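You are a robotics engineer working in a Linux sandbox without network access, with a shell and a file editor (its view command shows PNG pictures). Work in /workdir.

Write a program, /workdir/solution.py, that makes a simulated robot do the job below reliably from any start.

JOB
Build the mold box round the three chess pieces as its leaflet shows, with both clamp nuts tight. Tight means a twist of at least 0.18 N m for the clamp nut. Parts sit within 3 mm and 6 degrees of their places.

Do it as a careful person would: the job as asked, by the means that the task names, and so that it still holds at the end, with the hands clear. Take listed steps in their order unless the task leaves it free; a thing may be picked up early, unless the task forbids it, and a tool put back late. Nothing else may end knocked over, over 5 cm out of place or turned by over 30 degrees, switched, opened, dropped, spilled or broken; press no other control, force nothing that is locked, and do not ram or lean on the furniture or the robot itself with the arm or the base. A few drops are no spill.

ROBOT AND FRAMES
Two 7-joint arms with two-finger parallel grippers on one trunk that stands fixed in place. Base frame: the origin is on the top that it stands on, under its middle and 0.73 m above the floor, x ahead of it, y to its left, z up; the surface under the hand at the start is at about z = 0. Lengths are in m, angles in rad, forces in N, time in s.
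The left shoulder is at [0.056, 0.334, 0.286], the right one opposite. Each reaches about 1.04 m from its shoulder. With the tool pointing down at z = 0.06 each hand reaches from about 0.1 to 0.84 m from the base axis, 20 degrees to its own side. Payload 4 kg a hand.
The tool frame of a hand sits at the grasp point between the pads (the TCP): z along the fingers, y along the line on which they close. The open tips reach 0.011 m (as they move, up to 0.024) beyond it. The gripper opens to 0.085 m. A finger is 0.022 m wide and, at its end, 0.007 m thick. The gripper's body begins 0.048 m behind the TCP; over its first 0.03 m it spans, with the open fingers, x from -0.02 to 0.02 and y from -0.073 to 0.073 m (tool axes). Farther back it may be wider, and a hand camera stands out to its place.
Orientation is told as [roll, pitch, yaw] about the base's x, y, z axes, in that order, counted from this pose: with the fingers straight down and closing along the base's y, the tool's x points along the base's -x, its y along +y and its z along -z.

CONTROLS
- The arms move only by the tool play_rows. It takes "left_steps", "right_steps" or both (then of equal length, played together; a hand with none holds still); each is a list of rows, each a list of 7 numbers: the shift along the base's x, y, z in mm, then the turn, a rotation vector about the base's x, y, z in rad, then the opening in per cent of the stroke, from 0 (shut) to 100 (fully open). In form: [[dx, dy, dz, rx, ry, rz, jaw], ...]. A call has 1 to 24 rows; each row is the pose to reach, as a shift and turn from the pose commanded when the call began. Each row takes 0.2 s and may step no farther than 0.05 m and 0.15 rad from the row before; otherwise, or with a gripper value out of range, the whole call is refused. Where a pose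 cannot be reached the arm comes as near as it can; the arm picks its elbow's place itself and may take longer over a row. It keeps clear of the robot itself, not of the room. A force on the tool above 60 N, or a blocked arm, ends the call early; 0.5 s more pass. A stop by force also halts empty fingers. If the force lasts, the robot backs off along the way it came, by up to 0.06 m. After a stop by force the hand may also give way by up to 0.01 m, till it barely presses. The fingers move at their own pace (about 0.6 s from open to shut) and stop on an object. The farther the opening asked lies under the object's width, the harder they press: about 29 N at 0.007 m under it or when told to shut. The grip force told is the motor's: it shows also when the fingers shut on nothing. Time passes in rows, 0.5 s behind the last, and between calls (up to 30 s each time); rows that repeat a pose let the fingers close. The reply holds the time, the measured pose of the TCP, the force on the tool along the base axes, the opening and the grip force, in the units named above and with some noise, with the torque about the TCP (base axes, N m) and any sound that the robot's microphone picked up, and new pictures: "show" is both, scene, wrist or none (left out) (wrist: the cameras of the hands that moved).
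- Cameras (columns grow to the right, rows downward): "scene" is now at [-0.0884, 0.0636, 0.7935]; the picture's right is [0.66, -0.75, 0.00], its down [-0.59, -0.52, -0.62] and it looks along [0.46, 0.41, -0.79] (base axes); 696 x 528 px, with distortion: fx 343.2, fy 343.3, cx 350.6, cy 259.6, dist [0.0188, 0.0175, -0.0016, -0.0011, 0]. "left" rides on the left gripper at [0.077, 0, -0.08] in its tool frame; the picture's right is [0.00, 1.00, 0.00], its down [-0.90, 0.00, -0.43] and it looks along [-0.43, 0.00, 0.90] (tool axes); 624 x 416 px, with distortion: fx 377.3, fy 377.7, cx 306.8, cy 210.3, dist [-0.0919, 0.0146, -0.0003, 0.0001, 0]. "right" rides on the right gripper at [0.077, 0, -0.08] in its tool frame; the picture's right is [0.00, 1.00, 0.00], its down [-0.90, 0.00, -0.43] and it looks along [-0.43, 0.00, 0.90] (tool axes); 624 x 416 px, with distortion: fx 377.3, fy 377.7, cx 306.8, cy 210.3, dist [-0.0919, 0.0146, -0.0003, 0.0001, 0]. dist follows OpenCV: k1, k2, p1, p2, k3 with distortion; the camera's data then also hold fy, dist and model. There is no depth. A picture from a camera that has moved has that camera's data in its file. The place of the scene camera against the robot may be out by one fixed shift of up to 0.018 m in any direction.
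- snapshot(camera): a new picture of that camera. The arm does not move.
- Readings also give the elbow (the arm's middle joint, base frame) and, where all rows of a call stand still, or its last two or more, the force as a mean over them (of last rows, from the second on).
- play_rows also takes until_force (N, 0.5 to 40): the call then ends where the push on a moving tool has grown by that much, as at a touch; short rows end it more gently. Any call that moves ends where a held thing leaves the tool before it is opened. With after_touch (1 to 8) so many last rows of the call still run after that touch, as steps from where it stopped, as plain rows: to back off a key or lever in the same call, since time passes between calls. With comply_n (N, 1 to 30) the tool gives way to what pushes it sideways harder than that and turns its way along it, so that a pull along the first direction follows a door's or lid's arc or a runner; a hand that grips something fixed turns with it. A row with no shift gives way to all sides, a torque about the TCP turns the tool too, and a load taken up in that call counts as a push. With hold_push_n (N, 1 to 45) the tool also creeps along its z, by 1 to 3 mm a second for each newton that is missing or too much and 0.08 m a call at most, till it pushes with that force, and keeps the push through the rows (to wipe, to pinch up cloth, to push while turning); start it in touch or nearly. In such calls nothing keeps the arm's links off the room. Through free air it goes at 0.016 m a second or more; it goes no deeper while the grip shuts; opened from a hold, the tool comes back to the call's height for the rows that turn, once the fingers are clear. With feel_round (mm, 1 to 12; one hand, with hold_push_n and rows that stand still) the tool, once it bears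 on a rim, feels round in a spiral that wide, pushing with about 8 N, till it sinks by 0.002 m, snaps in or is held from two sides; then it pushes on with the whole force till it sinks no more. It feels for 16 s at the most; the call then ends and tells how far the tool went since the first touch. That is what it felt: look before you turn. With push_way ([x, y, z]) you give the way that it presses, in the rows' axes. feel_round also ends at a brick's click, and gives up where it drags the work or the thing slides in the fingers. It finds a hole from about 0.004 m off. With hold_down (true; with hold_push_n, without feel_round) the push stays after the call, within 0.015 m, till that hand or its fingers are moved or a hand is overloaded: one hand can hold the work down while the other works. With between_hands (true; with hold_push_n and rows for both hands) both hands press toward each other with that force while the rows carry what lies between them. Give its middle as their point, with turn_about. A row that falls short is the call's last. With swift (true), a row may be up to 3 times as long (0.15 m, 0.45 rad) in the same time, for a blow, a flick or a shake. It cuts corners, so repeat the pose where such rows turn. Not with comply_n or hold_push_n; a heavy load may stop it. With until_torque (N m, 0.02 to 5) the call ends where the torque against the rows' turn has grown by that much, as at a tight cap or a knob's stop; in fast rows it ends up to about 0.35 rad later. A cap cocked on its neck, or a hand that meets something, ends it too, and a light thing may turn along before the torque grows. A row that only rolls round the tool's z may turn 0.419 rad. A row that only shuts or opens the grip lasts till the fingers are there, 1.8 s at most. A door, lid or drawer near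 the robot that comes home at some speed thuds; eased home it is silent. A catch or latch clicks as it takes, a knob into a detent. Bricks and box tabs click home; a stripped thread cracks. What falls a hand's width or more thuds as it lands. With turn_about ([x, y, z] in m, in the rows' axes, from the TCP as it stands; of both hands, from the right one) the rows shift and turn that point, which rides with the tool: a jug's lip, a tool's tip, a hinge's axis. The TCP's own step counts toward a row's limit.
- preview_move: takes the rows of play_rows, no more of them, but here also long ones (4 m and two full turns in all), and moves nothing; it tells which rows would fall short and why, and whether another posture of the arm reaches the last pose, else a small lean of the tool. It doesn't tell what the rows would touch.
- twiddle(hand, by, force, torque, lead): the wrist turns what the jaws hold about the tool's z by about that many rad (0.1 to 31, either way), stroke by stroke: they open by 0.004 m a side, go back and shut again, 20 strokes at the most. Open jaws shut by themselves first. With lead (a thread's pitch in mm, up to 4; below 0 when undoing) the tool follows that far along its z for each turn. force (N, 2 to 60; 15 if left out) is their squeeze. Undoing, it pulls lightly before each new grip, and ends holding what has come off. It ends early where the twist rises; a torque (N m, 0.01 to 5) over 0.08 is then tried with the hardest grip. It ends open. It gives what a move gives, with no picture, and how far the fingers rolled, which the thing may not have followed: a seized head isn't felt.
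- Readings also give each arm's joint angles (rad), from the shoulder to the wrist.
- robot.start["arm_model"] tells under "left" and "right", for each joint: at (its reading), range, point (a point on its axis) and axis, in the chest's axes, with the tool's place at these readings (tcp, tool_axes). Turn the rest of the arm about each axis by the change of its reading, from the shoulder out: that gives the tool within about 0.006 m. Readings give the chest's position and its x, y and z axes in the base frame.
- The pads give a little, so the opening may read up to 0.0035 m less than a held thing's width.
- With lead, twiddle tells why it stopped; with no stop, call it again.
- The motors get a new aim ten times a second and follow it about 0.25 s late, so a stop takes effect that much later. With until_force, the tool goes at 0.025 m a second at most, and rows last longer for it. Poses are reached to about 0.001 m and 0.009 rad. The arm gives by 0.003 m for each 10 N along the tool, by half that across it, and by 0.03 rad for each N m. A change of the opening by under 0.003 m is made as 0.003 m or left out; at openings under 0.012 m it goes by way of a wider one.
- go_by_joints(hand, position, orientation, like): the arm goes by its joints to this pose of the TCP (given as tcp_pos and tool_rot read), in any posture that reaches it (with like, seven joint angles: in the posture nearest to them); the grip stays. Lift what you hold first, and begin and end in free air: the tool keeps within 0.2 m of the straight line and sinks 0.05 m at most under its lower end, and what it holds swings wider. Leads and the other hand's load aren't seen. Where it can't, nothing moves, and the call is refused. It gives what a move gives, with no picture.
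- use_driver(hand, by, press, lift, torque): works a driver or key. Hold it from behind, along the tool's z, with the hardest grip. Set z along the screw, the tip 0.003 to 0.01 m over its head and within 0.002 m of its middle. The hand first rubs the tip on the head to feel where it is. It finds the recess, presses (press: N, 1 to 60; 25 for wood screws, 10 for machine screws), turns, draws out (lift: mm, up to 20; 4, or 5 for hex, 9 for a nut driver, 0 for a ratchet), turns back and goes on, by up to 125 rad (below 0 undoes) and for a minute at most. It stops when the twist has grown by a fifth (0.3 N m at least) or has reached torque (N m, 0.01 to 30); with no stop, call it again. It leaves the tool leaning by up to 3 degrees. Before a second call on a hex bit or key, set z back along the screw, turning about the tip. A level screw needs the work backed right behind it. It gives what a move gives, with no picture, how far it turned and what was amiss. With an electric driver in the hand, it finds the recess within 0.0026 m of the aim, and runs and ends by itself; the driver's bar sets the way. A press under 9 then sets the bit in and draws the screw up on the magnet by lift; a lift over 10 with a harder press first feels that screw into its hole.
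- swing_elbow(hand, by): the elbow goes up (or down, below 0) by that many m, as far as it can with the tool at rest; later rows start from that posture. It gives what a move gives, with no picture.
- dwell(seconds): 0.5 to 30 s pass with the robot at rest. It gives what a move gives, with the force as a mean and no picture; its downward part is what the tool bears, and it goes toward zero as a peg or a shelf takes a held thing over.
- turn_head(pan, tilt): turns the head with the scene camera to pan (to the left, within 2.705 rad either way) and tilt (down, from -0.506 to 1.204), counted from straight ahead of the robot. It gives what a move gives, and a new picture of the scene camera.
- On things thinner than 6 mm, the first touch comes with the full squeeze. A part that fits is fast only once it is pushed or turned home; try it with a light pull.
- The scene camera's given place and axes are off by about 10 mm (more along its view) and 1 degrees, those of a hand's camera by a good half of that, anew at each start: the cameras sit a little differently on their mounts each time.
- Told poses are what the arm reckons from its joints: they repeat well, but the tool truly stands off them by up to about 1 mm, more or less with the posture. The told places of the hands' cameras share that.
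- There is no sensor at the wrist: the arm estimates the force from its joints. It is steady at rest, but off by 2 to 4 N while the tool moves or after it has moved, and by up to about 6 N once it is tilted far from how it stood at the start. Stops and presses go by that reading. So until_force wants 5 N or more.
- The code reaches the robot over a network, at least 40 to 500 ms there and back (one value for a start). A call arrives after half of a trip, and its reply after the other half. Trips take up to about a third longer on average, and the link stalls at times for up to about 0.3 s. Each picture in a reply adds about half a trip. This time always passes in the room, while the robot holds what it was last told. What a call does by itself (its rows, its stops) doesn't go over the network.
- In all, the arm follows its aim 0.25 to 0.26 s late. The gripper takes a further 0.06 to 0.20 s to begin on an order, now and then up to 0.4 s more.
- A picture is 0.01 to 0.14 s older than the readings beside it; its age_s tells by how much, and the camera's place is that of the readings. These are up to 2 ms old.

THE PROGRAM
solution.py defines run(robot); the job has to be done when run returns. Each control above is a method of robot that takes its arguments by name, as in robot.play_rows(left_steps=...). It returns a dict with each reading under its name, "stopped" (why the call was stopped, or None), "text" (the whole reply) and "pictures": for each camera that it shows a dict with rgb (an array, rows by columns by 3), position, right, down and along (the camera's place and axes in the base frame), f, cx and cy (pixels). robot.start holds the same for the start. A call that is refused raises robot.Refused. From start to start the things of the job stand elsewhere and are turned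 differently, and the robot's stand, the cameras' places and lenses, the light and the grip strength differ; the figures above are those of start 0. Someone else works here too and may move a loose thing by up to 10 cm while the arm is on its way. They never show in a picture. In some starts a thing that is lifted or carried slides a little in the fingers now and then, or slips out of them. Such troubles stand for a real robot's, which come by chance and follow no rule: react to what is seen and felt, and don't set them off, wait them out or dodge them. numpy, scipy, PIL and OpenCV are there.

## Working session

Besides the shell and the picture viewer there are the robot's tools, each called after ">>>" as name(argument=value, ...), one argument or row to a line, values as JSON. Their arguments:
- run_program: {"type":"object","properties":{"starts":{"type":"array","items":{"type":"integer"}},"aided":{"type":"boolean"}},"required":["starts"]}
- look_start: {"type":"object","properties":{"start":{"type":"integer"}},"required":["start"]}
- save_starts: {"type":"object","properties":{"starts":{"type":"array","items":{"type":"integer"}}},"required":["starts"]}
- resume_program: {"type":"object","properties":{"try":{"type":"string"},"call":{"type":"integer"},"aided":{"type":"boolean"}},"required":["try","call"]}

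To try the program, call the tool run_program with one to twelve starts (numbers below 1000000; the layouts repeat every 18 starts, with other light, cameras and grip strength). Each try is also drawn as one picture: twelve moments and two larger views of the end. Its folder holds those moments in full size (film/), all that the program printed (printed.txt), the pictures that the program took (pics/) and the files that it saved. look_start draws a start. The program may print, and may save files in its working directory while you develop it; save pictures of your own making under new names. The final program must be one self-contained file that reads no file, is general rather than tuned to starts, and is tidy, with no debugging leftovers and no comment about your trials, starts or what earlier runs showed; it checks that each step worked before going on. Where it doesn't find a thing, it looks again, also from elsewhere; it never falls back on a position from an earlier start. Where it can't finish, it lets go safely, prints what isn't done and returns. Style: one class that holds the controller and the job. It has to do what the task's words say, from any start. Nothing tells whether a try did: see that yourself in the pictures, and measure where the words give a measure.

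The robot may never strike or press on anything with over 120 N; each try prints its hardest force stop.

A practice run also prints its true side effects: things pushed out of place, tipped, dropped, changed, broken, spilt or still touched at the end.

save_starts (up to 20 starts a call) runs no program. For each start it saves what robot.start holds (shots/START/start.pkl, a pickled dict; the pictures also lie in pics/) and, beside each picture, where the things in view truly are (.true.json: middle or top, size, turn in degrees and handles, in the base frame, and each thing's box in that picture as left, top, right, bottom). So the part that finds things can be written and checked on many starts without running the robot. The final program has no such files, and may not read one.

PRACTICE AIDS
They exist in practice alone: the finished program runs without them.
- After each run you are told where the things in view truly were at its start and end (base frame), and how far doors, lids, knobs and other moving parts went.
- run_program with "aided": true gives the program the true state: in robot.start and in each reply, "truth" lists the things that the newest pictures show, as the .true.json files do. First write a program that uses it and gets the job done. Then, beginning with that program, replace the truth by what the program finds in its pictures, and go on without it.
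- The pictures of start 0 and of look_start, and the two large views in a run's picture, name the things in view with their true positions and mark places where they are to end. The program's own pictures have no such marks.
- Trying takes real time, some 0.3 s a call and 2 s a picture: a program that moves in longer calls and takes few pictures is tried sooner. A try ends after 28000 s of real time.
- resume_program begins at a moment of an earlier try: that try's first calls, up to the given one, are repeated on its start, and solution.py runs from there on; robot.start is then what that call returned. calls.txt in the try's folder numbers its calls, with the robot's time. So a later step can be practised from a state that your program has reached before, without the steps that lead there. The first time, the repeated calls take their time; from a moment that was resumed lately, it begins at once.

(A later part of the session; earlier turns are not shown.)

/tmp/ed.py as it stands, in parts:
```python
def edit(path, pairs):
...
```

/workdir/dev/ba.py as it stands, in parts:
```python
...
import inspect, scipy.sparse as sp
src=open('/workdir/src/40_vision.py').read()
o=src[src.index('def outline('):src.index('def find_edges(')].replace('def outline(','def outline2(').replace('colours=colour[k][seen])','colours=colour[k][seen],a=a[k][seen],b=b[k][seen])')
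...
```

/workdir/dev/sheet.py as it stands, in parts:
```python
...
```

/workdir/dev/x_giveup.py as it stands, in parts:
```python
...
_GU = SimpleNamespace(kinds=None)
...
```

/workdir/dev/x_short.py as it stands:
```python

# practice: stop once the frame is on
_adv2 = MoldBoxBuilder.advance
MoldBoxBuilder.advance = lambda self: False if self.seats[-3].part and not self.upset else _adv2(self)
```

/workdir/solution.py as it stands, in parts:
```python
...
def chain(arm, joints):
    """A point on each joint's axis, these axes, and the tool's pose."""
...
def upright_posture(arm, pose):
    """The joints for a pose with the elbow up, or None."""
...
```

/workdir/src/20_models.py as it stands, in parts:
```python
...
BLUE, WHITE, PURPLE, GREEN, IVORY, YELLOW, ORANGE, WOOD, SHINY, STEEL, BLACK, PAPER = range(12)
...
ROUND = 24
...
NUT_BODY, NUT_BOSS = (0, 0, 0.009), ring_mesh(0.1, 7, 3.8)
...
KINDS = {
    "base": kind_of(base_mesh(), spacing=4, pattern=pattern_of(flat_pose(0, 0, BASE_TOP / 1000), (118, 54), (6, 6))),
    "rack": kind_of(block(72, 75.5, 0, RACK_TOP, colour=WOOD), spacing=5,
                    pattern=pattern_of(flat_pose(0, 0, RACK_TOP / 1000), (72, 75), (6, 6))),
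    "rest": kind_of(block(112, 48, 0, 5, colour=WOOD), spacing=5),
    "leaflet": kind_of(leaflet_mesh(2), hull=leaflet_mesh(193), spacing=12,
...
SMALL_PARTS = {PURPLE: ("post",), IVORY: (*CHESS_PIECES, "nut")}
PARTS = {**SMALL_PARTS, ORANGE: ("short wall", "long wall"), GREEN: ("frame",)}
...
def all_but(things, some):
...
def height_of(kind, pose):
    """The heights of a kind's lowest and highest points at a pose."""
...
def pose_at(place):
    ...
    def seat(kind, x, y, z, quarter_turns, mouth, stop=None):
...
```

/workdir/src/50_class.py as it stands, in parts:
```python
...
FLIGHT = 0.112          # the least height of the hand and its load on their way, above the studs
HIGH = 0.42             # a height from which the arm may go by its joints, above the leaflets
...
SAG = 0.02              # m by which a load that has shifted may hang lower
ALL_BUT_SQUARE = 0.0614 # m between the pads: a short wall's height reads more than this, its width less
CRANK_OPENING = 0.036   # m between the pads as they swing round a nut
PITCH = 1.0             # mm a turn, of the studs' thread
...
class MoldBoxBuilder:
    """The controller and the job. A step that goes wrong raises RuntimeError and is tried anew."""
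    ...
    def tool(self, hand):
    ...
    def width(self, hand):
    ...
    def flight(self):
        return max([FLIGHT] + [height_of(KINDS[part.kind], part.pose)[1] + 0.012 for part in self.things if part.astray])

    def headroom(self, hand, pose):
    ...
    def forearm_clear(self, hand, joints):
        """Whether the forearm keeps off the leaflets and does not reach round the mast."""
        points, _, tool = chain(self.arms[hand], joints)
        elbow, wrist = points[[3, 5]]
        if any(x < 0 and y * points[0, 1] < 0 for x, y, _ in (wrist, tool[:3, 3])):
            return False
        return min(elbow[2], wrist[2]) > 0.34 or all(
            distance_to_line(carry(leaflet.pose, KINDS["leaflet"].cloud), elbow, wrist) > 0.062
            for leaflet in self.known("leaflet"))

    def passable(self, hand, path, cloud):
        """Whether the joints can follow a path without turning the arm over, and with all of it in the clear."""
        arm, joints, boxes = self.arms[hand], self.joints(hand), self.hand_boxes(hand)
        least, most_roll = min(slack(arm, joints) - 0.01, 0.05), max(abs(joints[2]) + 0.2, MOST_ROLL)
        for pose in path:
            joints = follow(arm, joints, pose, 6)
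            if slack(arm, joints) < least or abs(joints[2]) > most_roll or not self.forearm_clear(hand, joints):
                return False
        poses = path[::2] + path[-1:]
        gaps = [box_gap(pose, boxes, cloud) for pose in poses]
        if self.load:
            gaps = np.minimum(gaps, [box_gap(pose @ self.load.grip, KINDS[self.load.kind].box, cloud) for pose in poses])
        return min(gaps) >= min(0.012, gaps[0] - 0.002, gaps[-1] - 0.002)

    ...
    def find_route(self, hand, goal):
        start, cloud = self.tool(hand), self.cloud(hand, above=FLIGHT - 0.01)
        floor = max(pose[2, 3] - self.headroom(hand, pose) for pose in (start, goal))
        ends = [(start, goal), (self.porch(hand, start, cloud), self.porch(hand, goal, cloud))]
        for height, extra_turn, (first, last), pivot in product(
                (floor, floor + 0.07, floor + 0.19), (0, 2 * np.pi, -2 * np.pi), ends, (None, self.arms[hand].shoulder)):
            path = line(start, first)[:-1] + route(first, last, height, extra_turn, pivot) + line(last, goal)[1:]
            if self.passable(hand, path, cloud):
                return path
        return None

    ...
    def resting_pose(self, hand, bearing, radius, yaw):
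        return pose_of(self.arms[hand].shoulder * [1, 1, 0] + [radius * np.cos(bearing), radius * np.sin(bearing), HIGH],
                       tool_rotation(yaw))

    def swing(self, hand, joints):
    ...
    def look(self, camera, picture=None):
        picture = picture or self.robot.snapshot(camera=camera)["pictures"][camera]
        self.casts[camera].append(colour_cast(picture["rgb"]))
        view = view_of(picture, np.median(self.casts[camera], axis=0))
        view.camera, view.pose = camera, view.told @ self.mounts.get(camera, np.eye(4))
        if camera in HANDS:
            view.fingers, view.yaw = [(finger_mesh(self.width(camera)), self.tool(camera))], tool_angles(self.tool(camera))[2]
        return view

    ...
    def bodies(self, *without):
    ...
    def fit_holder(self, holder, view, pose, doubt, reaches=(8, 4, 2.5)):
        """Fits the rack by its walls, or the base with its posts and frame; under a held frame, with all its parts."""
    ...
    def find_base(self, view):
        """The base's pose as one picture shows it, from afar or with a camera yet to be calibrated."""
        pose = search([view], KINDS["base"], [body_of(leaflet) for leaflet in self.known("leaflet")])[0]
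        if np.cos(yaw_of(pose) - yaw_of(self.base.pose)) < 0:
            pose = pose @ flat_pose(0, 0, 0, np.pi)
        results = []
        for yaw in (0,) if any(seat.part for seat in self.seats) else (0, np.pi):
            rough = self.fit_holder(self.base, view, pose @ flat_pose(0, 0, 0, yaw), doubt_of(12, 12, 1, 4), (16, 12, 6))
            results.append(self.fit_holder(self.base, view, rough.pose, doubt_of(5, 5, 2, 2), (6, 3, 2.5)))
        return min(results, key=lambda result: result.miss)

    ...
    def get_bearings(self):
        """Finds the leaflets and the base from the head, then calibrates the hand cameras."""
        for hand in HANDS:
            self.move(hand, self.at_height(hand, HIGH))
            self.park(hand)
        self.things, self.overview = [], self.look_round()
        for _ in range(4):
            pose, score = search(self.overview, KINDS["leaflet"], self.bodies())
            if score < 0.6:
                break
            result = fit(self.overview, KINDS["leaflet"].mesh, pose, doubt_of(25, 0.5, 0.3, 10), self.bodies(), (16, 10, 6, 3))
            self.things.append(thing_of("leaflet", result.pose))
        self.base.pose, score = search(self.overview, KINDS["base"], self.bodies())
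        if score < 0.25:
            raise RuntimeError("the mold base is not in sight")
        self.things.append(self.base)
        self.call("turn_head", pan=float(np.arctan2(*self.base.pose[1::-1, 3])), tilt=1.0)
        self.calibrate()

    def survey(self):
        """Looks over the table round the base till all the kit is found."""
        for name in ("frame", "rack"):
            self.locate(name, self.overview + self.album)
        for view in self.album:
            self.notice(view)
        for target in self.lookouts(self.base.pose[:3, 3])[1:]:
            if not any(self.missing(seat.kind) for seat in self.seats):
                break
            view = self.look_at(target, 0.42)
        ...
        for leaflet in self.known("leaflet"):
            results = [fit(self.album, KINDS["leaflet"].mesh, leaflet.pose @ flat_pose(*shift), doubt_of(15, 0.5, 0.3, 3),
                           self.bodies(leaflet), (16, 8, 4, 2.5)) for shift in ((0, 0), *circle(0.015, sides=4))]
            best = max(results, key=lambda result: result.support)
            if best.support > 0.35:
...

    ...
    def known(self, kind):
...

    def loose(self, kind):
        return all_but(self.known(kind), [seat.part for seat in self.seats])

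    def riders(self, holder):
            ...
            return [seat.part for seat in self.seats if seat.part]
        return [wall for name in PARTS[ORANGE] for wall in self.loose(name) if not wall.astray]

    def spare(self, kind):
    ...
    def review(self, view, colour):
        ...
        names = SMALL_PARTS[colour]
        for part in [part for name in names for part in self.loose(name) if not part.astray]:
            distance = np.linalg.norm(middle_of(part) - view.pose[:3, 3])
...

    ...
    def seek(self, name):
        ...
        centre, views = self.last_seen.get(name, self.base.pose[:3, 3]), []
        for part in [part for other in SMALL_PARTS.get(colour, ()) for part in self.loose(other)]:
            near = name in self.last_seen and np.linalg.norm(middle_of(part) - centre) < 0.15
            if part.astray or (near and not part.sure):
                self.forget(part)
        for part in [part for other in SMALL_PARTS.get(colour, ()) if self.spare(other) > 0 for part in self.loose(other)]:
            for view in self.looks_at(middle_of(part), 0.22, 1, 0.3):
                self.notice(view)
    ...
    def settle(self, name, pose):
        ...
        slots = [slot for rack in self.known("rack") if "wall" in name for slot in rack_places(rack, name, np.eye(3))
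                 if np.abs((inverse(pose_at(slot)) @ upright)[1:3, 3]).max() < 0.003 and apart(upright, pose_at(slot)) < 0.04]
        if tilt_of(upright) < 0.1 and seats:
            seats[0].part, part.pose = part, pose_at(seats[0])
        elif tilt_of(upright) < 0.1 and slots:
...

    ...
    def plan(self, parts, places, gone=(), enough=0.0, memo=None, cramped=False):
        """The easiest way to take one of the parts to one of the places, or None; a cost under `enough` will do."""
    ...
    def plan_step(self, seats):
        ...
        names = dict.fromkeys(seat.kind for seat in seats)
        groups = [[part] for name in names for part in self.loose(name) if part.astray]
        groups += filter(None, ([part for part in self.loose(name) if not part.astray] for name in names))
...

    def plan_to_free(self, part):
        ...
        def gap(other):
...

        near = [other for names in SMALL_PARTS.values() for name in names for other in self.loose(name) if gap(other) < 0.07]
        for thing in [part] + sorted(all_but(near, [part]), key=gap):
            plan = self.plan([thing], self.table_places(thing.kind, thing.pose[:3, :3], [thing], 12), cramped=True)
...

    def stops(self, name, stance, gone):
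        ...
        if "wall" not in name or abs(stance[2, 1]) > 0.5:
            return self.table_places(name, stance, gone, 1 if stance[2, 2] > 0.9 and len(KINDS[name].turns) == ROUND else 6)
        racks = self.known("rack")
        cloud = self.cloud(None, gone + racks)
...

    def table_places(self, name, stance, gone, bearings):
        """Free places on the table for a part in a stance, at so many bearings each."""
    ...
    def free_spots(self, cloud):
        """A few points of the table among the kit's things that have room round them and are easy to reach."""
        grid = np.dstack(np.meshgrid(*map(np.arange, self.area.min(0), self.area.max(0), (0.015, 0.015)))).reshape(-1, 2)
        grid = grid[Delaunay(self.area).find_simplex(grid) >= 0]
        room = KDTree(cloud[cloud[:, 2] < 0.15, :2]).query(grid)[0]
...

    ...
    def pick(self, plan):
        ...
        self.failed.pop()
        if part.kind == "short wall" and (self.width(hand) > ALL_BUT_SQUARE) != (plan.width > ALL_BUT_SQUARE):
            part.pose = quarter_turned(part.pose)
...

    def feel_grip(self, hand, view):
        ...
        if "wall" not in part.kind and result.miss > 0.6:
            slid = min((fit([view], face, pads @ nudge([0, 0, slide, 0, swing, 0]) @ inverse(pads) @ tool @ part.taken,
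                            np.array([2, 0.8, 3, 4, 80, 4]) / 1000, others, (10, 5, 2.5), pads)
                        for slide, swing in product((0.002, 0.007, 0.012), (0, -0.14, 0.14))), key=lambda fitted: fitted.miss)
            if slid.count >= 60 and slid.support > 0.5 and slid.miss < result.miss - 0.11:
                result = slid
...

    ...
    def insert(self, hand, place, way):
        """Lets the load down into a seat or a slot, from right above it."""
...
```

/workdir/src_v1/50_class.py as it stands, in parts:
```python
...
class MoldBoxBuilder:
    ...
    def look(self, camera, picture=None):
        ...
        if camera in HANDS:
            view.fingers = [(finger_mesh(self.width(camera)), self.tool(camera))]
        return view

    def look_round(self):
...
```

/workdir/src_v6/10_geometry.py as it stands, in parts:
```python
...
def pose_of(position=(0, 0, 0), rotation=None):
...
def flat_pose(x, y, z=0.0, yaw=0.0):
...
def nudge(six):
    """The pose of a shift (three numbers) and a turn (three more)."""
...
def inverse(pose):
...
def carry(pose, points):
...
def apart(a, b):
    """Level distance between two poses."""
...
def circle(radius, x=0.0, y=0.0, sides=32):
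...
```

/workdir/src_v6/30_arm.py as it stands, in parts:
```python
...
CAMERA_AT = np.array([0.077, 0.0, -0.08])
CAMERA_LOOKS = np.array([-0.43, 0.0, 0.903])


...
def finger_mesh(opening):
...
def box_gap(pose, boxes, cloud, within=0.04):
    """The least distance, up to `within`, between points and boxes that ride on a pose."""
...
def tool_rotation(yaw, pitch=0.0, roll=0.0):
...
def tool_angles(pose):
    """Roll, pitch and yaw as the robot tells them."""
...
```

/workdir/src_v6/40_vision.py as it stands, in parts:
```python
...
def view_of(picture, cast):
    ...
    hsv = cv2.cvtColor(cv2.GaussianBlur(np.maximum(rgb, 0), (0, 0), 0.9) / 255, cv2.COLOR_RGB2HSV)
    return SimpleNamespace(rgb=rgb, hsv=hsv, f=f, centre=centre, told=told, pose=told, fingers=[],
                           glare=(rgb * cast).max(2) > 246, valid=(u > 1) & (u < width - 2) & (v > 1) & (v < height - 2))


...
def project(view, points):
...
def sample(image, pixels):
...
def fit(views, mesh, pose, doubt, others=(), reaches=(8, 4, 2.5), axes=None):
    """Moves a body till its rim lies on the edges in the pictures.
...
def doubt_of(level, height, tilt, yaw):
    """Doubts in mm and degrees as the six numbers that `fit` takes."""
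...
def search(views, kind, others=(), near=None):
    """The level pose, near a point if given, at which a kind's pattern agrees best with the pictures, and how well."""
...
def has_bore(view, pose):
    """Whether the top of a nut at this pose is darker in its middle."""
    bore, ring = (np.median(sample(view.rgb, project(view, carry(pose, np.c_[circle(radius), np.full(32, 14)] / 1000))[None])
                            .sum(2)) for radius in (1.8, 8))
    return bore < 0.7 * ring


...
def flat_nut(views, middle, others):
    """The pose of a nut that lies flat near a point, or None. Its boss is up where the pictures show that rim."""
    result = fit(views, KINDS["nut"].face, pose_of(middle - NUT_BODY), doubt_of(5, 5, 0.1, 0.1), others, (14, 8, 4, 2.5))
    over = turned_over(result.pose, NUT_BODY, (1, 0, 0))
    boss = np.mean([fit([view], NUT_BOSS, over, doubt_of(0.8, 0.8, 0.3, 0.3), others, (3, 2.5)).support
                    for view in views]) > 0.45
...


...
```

```bash
cd /workdir; cat > /tmp/e2.py <<'EOF'
exec(open('/workdir/dev/ed.py').read())
edit('/workdir/src/30_arm.py',[('CAMERA_LOOKS = np.array([-0.43, 0.0, 0.903])\n','')])
edit('/workdir/src/40_vision.py',[
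('''    return SimpleNamespace(rgb=rgb, hsv=hsv, f=f, centre=centre, told=told, pose=told, fingers=[],
                           glare=(rgb * cast).max(2) > 246, valid=(u > 1) & (u < width - 2) & (v > 1) & (v < height - 2))
''','''    valid = (u > 1) & (u < width - 2) & (v > 1) & (v < height - 2)
    return SimpleNamespace(rgb=rgb, hsv=hsv, f=f, centre=centre, told=told, pose=told, fingers=[],
                           glare=(rgb * cast).max(2) > 246, valid=valid)
'''),
('''    bore, ring = (np.median(sample(view.rgb, project(view, carry(pose, np.c_[circle(radius), np.full(32, 14)] / 1000))[None])
                            .sum(2)) for radius in (1.8, 8))
''','''    circles = (carry(pose, np.c_[circle(radius), np.full(32, 14)] / 1000) for radius in (1.8, 8))
    bore, ring = (np.median(sample(view.rgb, project(view, points)[None]).sum(2)) for points in circles)
'''),
('''    result = fit(views, KINDS["nut"].face, pose_of(middle - NUT_BODY), doubt_of(5, 5, 0.1, 0.1), others, (14, 8, 4, 2.5))
''','''    result = fit(views, KINDS["nut"].face, pose_of(middle - NUT_BODY), doubt_of(5, 5, 0.1, 0.1), others,
                 (14, 8, 4, 2.5))
'''),
])
edit('/workdir/src/50_class.py',[
('''        return max([FLIGHT] + [height_of(KINDS[part.kind], part.pose)[1] + 0.012 for part in self.things if part.astray])
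''','''        tops = [height_of(KINDS[part.kind], part.pose)[1] for part in self.things if part.astray]
        return max(FLIGHT, max(tops, default=0) + 0.012)
'''),
('''            gaps = np.minimum(gaps, [box_gap(pose @ self.load.grip, KINDS[self.load.kind].box, cloud) for pose in poses])
''','''            box = KINDS[self.load.kind].box
            gaps = np.minimum(gaps, [box_gap(pose @ self.load.grip, box, cloud) for pose in poses])
'''),
('''        for height, extra_turn, (first, last), pivot in product(
                (floor, floor + 0.07, floor + 0.19), (0, 2 * np.pi, -2 * np.pi), ends, (None, self.arms[hand].shoulder)):
''','''        heights, pivots = (floor, floor + 0.07, floor + 0.19), (None, self.arms[hand].shoulder)
        for height, extra_turn, (first, last), pivot in product(heights, (0, 2 * np.pi, -2 * np.pi), ends, pivots):
'''),
('''        return pose_of(self.arms[hand].shoulder * [1, 1, 0] + [radius * np.cos(bearing), radius * np.sin(bearing), HIGH],
                       tool_rotation(yaw))
''','''        offset = radius * np.cos(bearing), radius * np.sin(bearing), HIGH
        return pose_of(self.arms[hand].shoulder * [1, 1, 0] + offset, tool_rotation(yaw))
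'''),
('''            view.fingers, view.yaw = [(finger_mesh(self.width(camera)), self.tool(camera))], tool_angles(self.tool(camera))[2]
''','''            view.fingers = [(finger_mesh(self.width(camera)), self.tool(camera))]
            view.yaw = tool_angles(self.tool(camera))[2]
'''),
('''            rough = self.fit_holder(self.base, view, pose @ flat_pose(0, 0, 0, yaw), doubt_of(12, 12, 1, 4), (16, 12, 6))
''','''            guess = pose @ flat_pose(0, 0, 0, yaw)
            rough = self.fit_holder(self.base, view, guess, doubt_of(12, 12, 1, 4), (16, 12, 6))
'''),
('''            result = fit(self.overview, KINDS["leaflet"].mesh, pose, doubt_of(25, 0.5, 0.3, 10), self.bodies(), (16, 10, 6, 3))
''','''            result = fit(self.overview, KINDS["leaflet"].mesh, pose, doubt_of(25, 0.5, 0.3, 10), self.bodies(),
                         (16, 10, 6, 3))
'''),
('''            results = [fit(self.album, KINDS["leaflet"].mesh, leaflet.pose @ flat_pose(*shift), doubt_of(15, 0.5, 0.3, 3),
                           self.bodies(leaflet), (16, 8, 4, 2.5)) for shift in ((0, 0), *circle(0.015, sides=4))]
''','''            guesses = [leaflet.pose @ flat_pose(*shift) for shift in ((0, 0), *circle(0.015, sides=4))]
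            results = [fit(self.album, KINDS["leaflet"].mesh, guess, doubt_of(15, 0.5, 0.3, 3), self.bodies(leaflet),
                           (16, 8, 4, 2.5)) for guess in guesses]
'''),
('''        for part in [part for other in SMALL_PARTS.get(colour, ()) for part in self.loose(other)]:
''','''        alike = SMALL_PARTS.get(colour, ())
        for part in self.loose(*alike):
'''),
('''        for part in [part for other in SMALL_PARTS.get(colour, ()) if self.spare(other) > 0 for part in self.loose(other)]:
''','''        for part in self.loose(*(other for other in alike if self.spare(other) > 0)):
'''),
('''    def loose(self, kind):
        return all_but(self.known(kind), [seat.part for seat in self.seats])
''','''    def loose(self, *kinds):
        return all_but([thing for kind in kinds for thing in self.known(kind)], [seat.part for seat in self.seats])
'''),
('''[wall for name in PARTS[ORANGE] for wall in self.loose(name) if not wall.astray]''','''[wall for wall in self.loose(*PARTS[ORANGE]) if not wall.astray]'''),
('''[part for name in names for part in self.loose(name) if not part.astray]:''','''[part for part in self.loose(*names) if not part.astray]:'''),
('''[[part] for name in names for part in self.loose(name) if part.astray]''','''[[part] for part in self.loose(*names) if part.astray]'''),
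('''                 if np.abs((inverse(pose_at(slot)) @ upright)[1:3, 3]).max() < 0.003 and apart(upright, pose_at(slot)) < 0.04]
''','''                 if np.abs((inverse(pose_at(slot)) @ upright)[1:3, 3]).max() < 0.003
                 and apart(upright, pose_at(slot)) < 0.04]
'''),
('''        near = [other for names in SMALL_PARTS.values() for name in names for other in self.loose(name) if gap(other) < 0.07]
''','''        near = [other for names in SMALL_PARTS.values() for other in self.loose(*names) if gap(other) < 0.07]
'''),
('''            return self.table_places(name, stance, gone, 1 if stance[2, 2] > 0.9 and len(KINDS[name].turns) == ROUND else 6)
''','''            alike_all_round = stance[2, 2] > 0.9 and len(KINDS[name].turns) == ROUND
            return self.table_places(name, stance, gone, 1 if alike_all_round else 6)
'''),
('''        grid = np.dstack(np.meshgrid(*map(np.arange, self.area.min(0), self.area.max(0), (0.015, 0.015)))).reshape(-1, 2)
''','''        marks = (np.arange(low, high, 0.015) for low, high in zip(self.area.min(0), self.area.max(0)))
        grid = np.dstack(np.meshgrid(*marks)).reshape(-1, 2)
'''),
('''            slid = min((fit([view], face, pads @ nudge([0, 0, slide, 0, swing, 0]) @ inverse(pads) @ tool @ part.taken,
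                            np.array([2, 0.8, 3, 4, 80, 4]) / 1000, others, (10, 5, 2.5), pads)
                        for slide, swing in product((0.002, 0.007, 0.012), (0, -0.14, 0.14))), key=lambda fitted: fitted.miss)
''','''            guesses = (pads @ nudge([0, 0, slide, 0, swing, 0]) @ inverse(pads) @ tool @ part.taken
                       for slide, swing in product((0.002, 0.007, 0.012), (0, -0.14, 0.14)))
            slid = min((fit([view], face, guess, np.array([2, 0.8, 3, 4, 80, 4]) / 1000, others, (10, 5, 2.5), pads)
                        for guess in guesses), key=lambda fitted: fitted.miss)
'''),
('''ALL_BUT_SQUARE = 0.0614 # m between the pads: a short wall's height reads more than this, its width less
''','''NEAR_SQUARE = 0.0614    # m between the pads: a short wall's height reads more than this, its width less
'''),
('''(self.width(hand) > ALL_BUT_SQUARE) != (plan.width > ALL_BUT_SQUARE)''','''(self.width(hand) > NEAR_SQUARE) != (plan.width > NEAR_SQUARE)'''),
])
EOF
python3 /tmp/e2.py; dev/build.sh; awk 'length>120 {print FILENAME": "FNR": "length}' src/*.py; grep -n "def seek" -A72 src/50_class.py; cat dev/t48.py
```

```text
470:    def seek(self, name):
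471-        """Looks for a part, near where it was last seen, then farther off and from other sides."""
472-        colour = next(colour for colour, names in PARTS.items() if name in names)
473-        centre, views = self.last_seen.get(name, self.base.pose[:3, 3]), []
474-        alike = SMALL_PARTS.get(colour, ())
475-        for part in self.loose(*alike):
476-            near = name in self.last_seen and np.linalg.norm(middle_of(part) - centre) < 0.15
477-            if part.astray or (near and not part.sure):
478-                self.forget(part)
479-        for part in self.loose(*(other for other in alike if self.spare(other) > 0)):
480-            for view in self.looks_at(middle_of(part), 0.22, 1, 0.3):
481-                self.notice(view)
482-            if not self.missing(name):
483-                return
484-        for distance in (0.38, 0.3):
485-            tried = []
486-            for target in [centre * [1, 1, 0]] + self.lookouts(centre):
487-                view = self.look_at(target, distance, unlike=views[-2:])
488-                if view is None:
489-                    continue
490-                views.append(view)
491-                if colour in SMALL_PARTS:
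492-                    self.review(view, colour)
493-                else:
494-                    self.locate("frame" if name == "frame" else "rack", [view])
495-                for spot in self.leads(view, colour, target, tried)[:2]:
496-                    names = [other for other in PARTS[colour] if self.missing(other)]
497-                    if names:
498-                        tried.append(spot)
499-                        ends = [on_level(view, project(view, spot), z) for z in (0, 0.08)]
500-                        self.examine(names, np.linspace(*ends, 64))
501-                if not any(self.missing(other) for other in PARTS[colour]):
502-                    return
503-            if not self.missing(name):
504-                return
505-        self.radius += KIT_RADIUS / 2
506-        raise RuntimeError(f"no {name} was found")
507-
508-    def leads(self, view, colour, target, tried):
509-        """Untried spots where a picture has a patch of a colour; first those that look like a part, and the nearest."""
510-        found = []
511-        for pixel in blobs(view, colour, self.bodies()):
512-            spot = on_level(view, pixel, 0.02)
513-            if self.near_kit(spot) and all(np.linalg.norm(spot - other) > 0.03 for other in tried):
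514-                plain = recognise(view, pixel, SMALL_PARTS.get(colour, ()), 0.0, self.bodies())
515-                found.append((np.linalg.norm(spot - target) + (plain is None), spot))
516-        return [spot for _, spot in sorted(found, key=lambda lead: lead[0])]
517-
518-    def examine(self, names, spots, part=None):
519-        """Looks from three sides at what lies near a row of spots, or at a known part, and takes note of it."""
520-        target = spots[np.abs(spots[:, 2] - 0.02).argmin()]
521-        distance = 0.2 + 1.2 * max(0, KINDS[names[-1]].half.max() - 0.04)
522-        colour = next(colour for colour in PARTS if names[0] in PARTS[colour])
523-        views, guesses = self.looks_at(target, distance, 1, 0.6), []
524-        if not part and views and shows_nothing(views[0], spots, colour, self.bodies()):
525-            return
526-        views = self.looks_at(target, distance, 2, 0.6, views)
527-        if part:
528-            self.forget(part)
529-            guesses = [part.pose]
530-        elif colour == ORANGE:
531-            guesses = [pose_at(slot) for slot in self.stops(names[0], np.eye(3), [])]
532-        found = len(views) > 1 and make_out(views, names, spots, self.bodies(), guesses)
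533-        if found and found[0] == "short wall":
534-            found = found[0], min((found[1], quarter_turned(found[1])), key=lambda pose: (
535-                mismatch(KINDS[part.kind], pose, part.pose) if part else -abs(pose[2, 2])))
536-        if found and all(np.linalg.norm(middle_of(other) - middle_of(thing_of(*found))) > 0.005
537-                         for name in names for other in self.known(name)):
538-            self.settle(*found)
539-
540-    def settle(self, name, pose):
541-        """Takes note of a part: it is in a free seat, or in the rack, or stands upright, or else it is astray."""
542-        kind, part = KINDS[name], thing_of(name, pose)
import sys; sys.path.insert(0,'/workdir/dev')
from lib import *
def say(p):
    if not p: return "NONE"
    a, b = p.part.pose @ p.grasp, p.place.holder.pose @ p.way @ p.grasp
    return f"{p.part.kind} {p.part.pose[:2, 3].round(3)} {p.cost:.2f} toll {p.place.toll:.1f} {p.hand} lean {np.degrees(np.arccos(-a[2,2])):.0f}/{np.degrees(np.arccos(-b[2,2])):.0f} w{p.width*1000:.0f} tips {lowest(a,gripper_boxes(p.width))*1000:.1f} {'CRAMPED' * p.cramped} -> {p.place.holder.kind} {pose_at(p.place)[:3,3].round(3)} tilt {np.degrees(tilt_of(p.place.pose)):.0f} yaw {np.degrees(yaw_of(pose_at(p.place))):.0f}"
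def play(J,limit=14):
    """plays the plans through as if all went well"""
    for _ in range(limit):
        steps=([seat for seat in J.seats if seat.kind in step and seat.part is None] for step in STEPS); free=next(filter(None,steps),[])
        if not free or free[0].kind=='frame': return True
        t=time.time()
        try: p=J.plan_step(free)
        except RuntimeError as e: print('   ',e); return False
        print('   %4.1fs'%(time.time()-t),say(p))
        p.part.pose=pose_at(p.place); p.part.astray=p.place.astray
        if p.place.holder is J.base: p.place.part=p.part
        else: J.layovers.append(pose_at(p.place))
        if not any(t.astray for t in J.things) and p.place.holder is J.base: return True
if __name__=='__main__':
  for run,n in (('031_start109',304),('031_start109',325),('030_start95',434),('030_start98',236),('030_start90',263),('030_start94',513),('030_start103',315),('030_start106',300),('030_start96',305),('030_start104',344),('030_start93',325),('030_start105',320)):
    ns=sorted(int(f[-7:-4]) for f in glob.glob(f'/workdir/runs/{run}/state_???.pkl')); n=min(ns,key=lambda m:abs(m-n))
    J=job_of(run,n); print(run,n)
    for t in J.things:
        if t.astray and 'wall' in t.kind: t.pose=laid_flat(KINDS[t.kind],t.pose)
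    play(J)
```

```bash
cd /workdir; cat > dev/t59.py <<'EOF'
import sys,re; sys.path.insert(0,'/workdir/dev')
from lib import *
n=0
for f in sorted(glob.glob('/workdir/runs/0[23]*/printed.txt')):
    lines=open(f).read().split('\n')
    for i,l in enumerate(lines):
        m=re.search(r'^\[ *(\d+).*travel (\w+) \[(.*?)\] \[(.*?)\] J \[(.*?)\]',l)
        if m:
            n+=1; h=m[2]; p,a,q=(np.array(m[k].split(),float) for k in (3,4,5)); pose=pose_of(p,tool_rotation(*a[::-1])); w=carry(pose,(0,0,-0.31)); s=1 if h=='left' else -1
            if any(x<0 and y*s<0 for x,y,_ in (p,w)): print(f.split('/')[-2],m[1],h,p,w.round(3),q[:3],lines[i+1].split(']',1)[-1][:30])
print(n)
EOF
python3 dev/t59.py; cd dev; timeout 500 python3 t48.py 2>&1 | cut -c1-170
```

```text
026_start44 1022 left [-0.074 -0.152  0.281] [-0.165 -0.166  0.577] [ 1.71  0.66 -0.58]  travel left [-0.102  0.462  0
026_start51 134 right [0.161 0.048 0.139] [-0.019  0.14   0.374] [ 1.61  0.7  -0.19]    shows pawn True [ 1.  -0.9 
029_start85 239 right [0.062 0.161 0.169] [-0.024  0.182  0.466] [1.94 0.64 0.35]  unwind right [ 1.18  0.21  0.
029_start85 247 right [0.089 0.154 0.181] [-0.017  0.153  0.472] [1.94 0.58 0.34]  measure post True [ 93.3 153.
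030_start105 459 left [ 0.2   -0.094  0.146] [-0.033 -0.228  0.3  ] [1.78 0.96 0.09]  delivered post table [216.6 -
030_start96 150 left [ 0.184 -0.065  0.157] [-0.049 -0.199  0.311] [1.78 0.91 0.01]  delivered post table [200.4 -
031_start116 145 right [0.198 0.204 0.174] [-0.071  0.204  0.328] [ 1.74  0.9  -0.12]  delivered post table [217.7 2
033_start121 132 right [-0.102  0.196  0.305] [-0.178  0.15   0.602] [ 1.67  0.67 -0.74]  unwind right [ 1.09  0.2  -0.
033_start123 156 left [ 0.154 -0.094  0.148] [-0.079 -0.228  0.302] [ 1.7   0.99 -0.22]  delivered pawn table [170.9 -
033_start125 271 right [-0.115  0.213  0.224] [-0.265  0.123  0.48 ] [ 1.66  1.06 -1.31]  SWING refused right [ 0.3   0
033_start128 288 left [ 0.143 -0.12   0.133] [-0.064 -0.236  0.333] [ 1.77  0.94 -0.04]    shows short wall True [ 0.4
5843
031_start109 304
   13.6s post [0.1   0.225] 3.85 toll 1.2 right lean 30/30 w20 tips 27.1  -> table [0.465 0.17  0.   ] tilt 0 yaw -60
    0.9s post [0.465 0.17 ] 1.04 toll 0.0 left lean 0/0 w20 tips 45.0  -> base [0.333 0.497 0.008] tilt 0 yaw -90
031_start109 325
   12.4s post [0.18 0.2 ] 2.24 toll 1.6 right lean 0/0 w20 tips 45.0  -> table [0.465 0.17  0.   ] tilt 0 yaw 60
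    1.6s post [0.465 0.17 ] 1.36 toll 0.0 left lean 0/0 w20 tips 45.0  -> base [0.333 0.497 0.008] tilt 0 yaw -90
030_start95 434
    4.7s short wall [ 0.307 -0.186] 9.39 toll 2.3 left lean 50/40 w61 tips -0.6  -> rack [0.375 0.206 0.004] tilt 0 yaw -0
    2.5s short wall [0.375 0.206] 2.08 toll 0.0 left lean 0/0 w5 tips 52.0  -> base [ 0.355 -0.013  0.016] tilt 0 yaw -15
030_start98 236
    7.3s short wall [ 0.279 -0.196] 10.33 toll 7.7 left lean 0/0 w62 tips -0.5  -> table [ 0.453 -0.128  0.002] tilt 90 yaw -60
    1.9s short wall [ 0.453 -0.128] 7.70 toll 2.2 left lean 50/40 w61 tips -0.6  -> rack [0.374 0.284 0.004] tilt 0 yaw 0
    2.6s short wall [0.374 0.284] 2.16 toll 0.0 left lean 0/0 w5 tips 52.0  -> base [ 0.41  -0.005  0.016] tilt 0 yaw 20
030_start90 263
    2.9s short wall [0.384 0.129] 8.03 toll 2.2 left lean 50/40 w61 tips -0.6  -> rack [0.376 0.685 0.004] tilt 0 yaw 0
    1.8s short wall [0.376 0.685] 2.04 toll 0.0 left lean 0/0 w5 tips 52.0  -> base [0.368 0.506 0.016] tilt 0 yaw -2
030_start94 513
    4.6s short wall [0.325 0.834] 2.01 toll 0.0 left lean 0/0 w5 tips 52.0  -> base [0.308 0.64  0.016] tilt 0 yaw 12
    4.9s short wall [0.461 0.322] 11.43 toll 8.7 left lean 0/0 w61 tips -0.5  -> table [0.156 0.78  0.002] tilt 90 yaw 60
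    1.7s short wall [0.156 0.78 ] 8.74 toll 2.2 left lean 50/40 w61 tips -0.6  -> rack [0.325 0.834 0.004] tilt 0 yaw 0
    0.6s short wall [0.325 0.834] 2.11 toll 0.0 left lean 0/0 w5 tips 52.0  -> base [0.337 0.507 0.016] tilt 0 yaw 12
030_start103 311
    6.6s short wall [0.239 0.148] 10.98 toll 8.1 right lean 0/0 w62 tips -0.5  -> table [0.306 0.154 0.002] tilt 90 yaw 0
    2.3s short wall [0.306 0.154] 8.07 toll 2.4 left lean 50/40 w61 tips -0.6  -> rack [0.325 0.636 0.004] tilt 0 yaw -0
    1.5s short wall [0.325 0.636] 2.38 toll 0.0 left lean 0/0 w5 tips 52.0  -> base [0.307 0.442 0.016] tilt 0 yaw 7
030_start106 300
    2.4s short wall [0.406 0.191] 9.30 toll 2.2 left lean 50/40 w61 tips -0.6  -> rack [0.375 0.655 0.004] tilt 0 yaw 0
    1.4s short wall [0.375 0.655] 2.02 toll 0.0 left lean 0/0 w5 tips 52.0  -> base [0.358 0.53  0.016] tilt 0 yaw 3
030_start96 305
    3.3s long wall [ 0.295 -0.109] 12.55 toll 7.6 left lean 30/60 w62 tips -0.5  -> rack [0.343 0.425 0.066] tilt 90 yaw 0
    1.2s long wall [0.343 0.425] 7.84 toll 0.0 left lean 50/40 w5 tips 41.7  -> base [0.393 0.09  0.016] tilt 0 yaw -89
030_start104 343
    1.8s long wall [ 0.349 -0.195] 9.93 toll 4.6 left lean 50/40 w62 tips -0.6  -> rack [0.344 0.205 0.066] tilt 90 yaw -0
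    1.0s long wall [0.344 0.205] 4.75 toll 1.8 right lean 60/30 w5 tips 52.5  -> rack [0.375 0.245 0.004] tilt 0 yaw -0
    0.7s long wall [0.375 0.245] 1.18 toll 0.0 right lean 0/0 w5 tips 40.0  -> base [0.429 0.017 0.016] tilt 0 yaw -89
030_start93 325
    1.0s long wall [0.385 0.196] 9.04 toll 3.8 left lean 40/50 w62 tips -0.6  -> rack [0.293 0.655 0.066] tilt 90 yaw 0
    0.7s long wall [0.293 0.655] 3.83 toll 1.2 left lean 60/30 w5 tips 19.1  -> rack [0.324 0.695 0.004] tilt 0 yaw 0
    0.7s long wall [0.324 0.695] 1.19 toll 0.0 left lean 0/0 w5 tips 40.0  -> base [0.356 0.48  0.016] tilt 0 yaw -90
030_start105 315
    0.7s long wall [0.161 0.08 ] 8.98 toll 3.9 left lean 40/50 w62 tips -0.6  -> rack [ 0.606 -0.044  0.066] tilt 90 yaw -90
    1.1s long wall [ 0.606 -0.044] 3.88 toll 1.1 left lean 50/40 w5 tips 41.7  -> rack [ 0.646 -0.075  0.004] tilt 0 yaw -90
    0.6s long wall [ 0.646 -0.075] 1.14 toll 0.0 right lean 0/0 w5 tips 40.0  -> base [ 0.433 -0.034  0.016] tilt 0 yaw 180
```

```bash
cd /workdir; cat > /tmp/e3.py <<'EOF'
exec(open('/workdir/dev/ed.py').read())
edit('/workdir/src/50_class.py',[
('''        points, _, tool = chain(self.arms[hand], joints)
        elbow, wrist = points[[3, 5]]
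        if any(x < 0 and y * points[0, 1] < 0 for x, y, _ in (wrist, tool[:3, 3])):
            return False
''','''        shoulder, elbow, wrist = chain(self.arms[hand], joints)[0][[1, 3, 5]]
        if wrist[0] < -0.1 and wrist[1] * shoulder[1] < 0:
            return False
'''),
])
EOF
python3 /tmp/e3.py; python3 - <<'EOF'
import sys; sys.path.insert(0,'/workdir/dev')
from lib import *
J=MoldBoxBuilder(SimpleNamespace(start=pickle.load(open('/workdir/shots/0/start.pkl','rb'))))
import re
for run,n in (('033_start125',271),('033_start121',132),('026_start44',1022),('033_start123',156)):
    l=[l for l in open(f'/workdir/runs/{run}/printed.txt') if re.match(rf'\[ *{n} .*travel',l)][0]
    m=re.search(r'^\[ *(\d+).*travel (\w+) \[(.*?)\] \[(.*?)\] J \[(.*?)\]',l); h=m[2]; p,a,q=(np.array(m[k].split(),float) for k in (3,4,5)); pose=pose_of(p,tool_rotation(*a[::-1]))
    u=upright_posture(J.arms[h],pose); print(run,chain(J.arms[h],u)[0][5],J.forearm_clear(h,u))
EOF
cat > dev/x_sw.py <<'EOF'

# practice: always give up a short wall once, as well as one small part
_fg2 = MoldBoxBuilder.feel_grip
def _feel_sw(self, hand, view):
    if _GU.kinds is None:
        rng = _GU.rng = np.random.default_rng(int(self.robot.start["pictures"]["scene"]["f"] * 1e4) + 1)
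        _GU.kinds = [rng.choice(["rook", "bishop", "pawn", "post"]), "short wall"]
    return _fg2(self, hand, view)
MoldBoxBuilder.feel_grip = _feel_sw
EOF
dev/build.sh hook.py x_giveup.py x_sw.py x_short.py; python3 -c "exec(open('solution.py').read())"
```

```text
033_start125 [-0.2649  0.1233  0.4795] False
033_start121 [-0.1778  0.1506  0.6016] False
026_start44 [-0.1643 -0.1659  0.5767] False
033_start123 [-0.0789 -0.2273  0.3022] True
```

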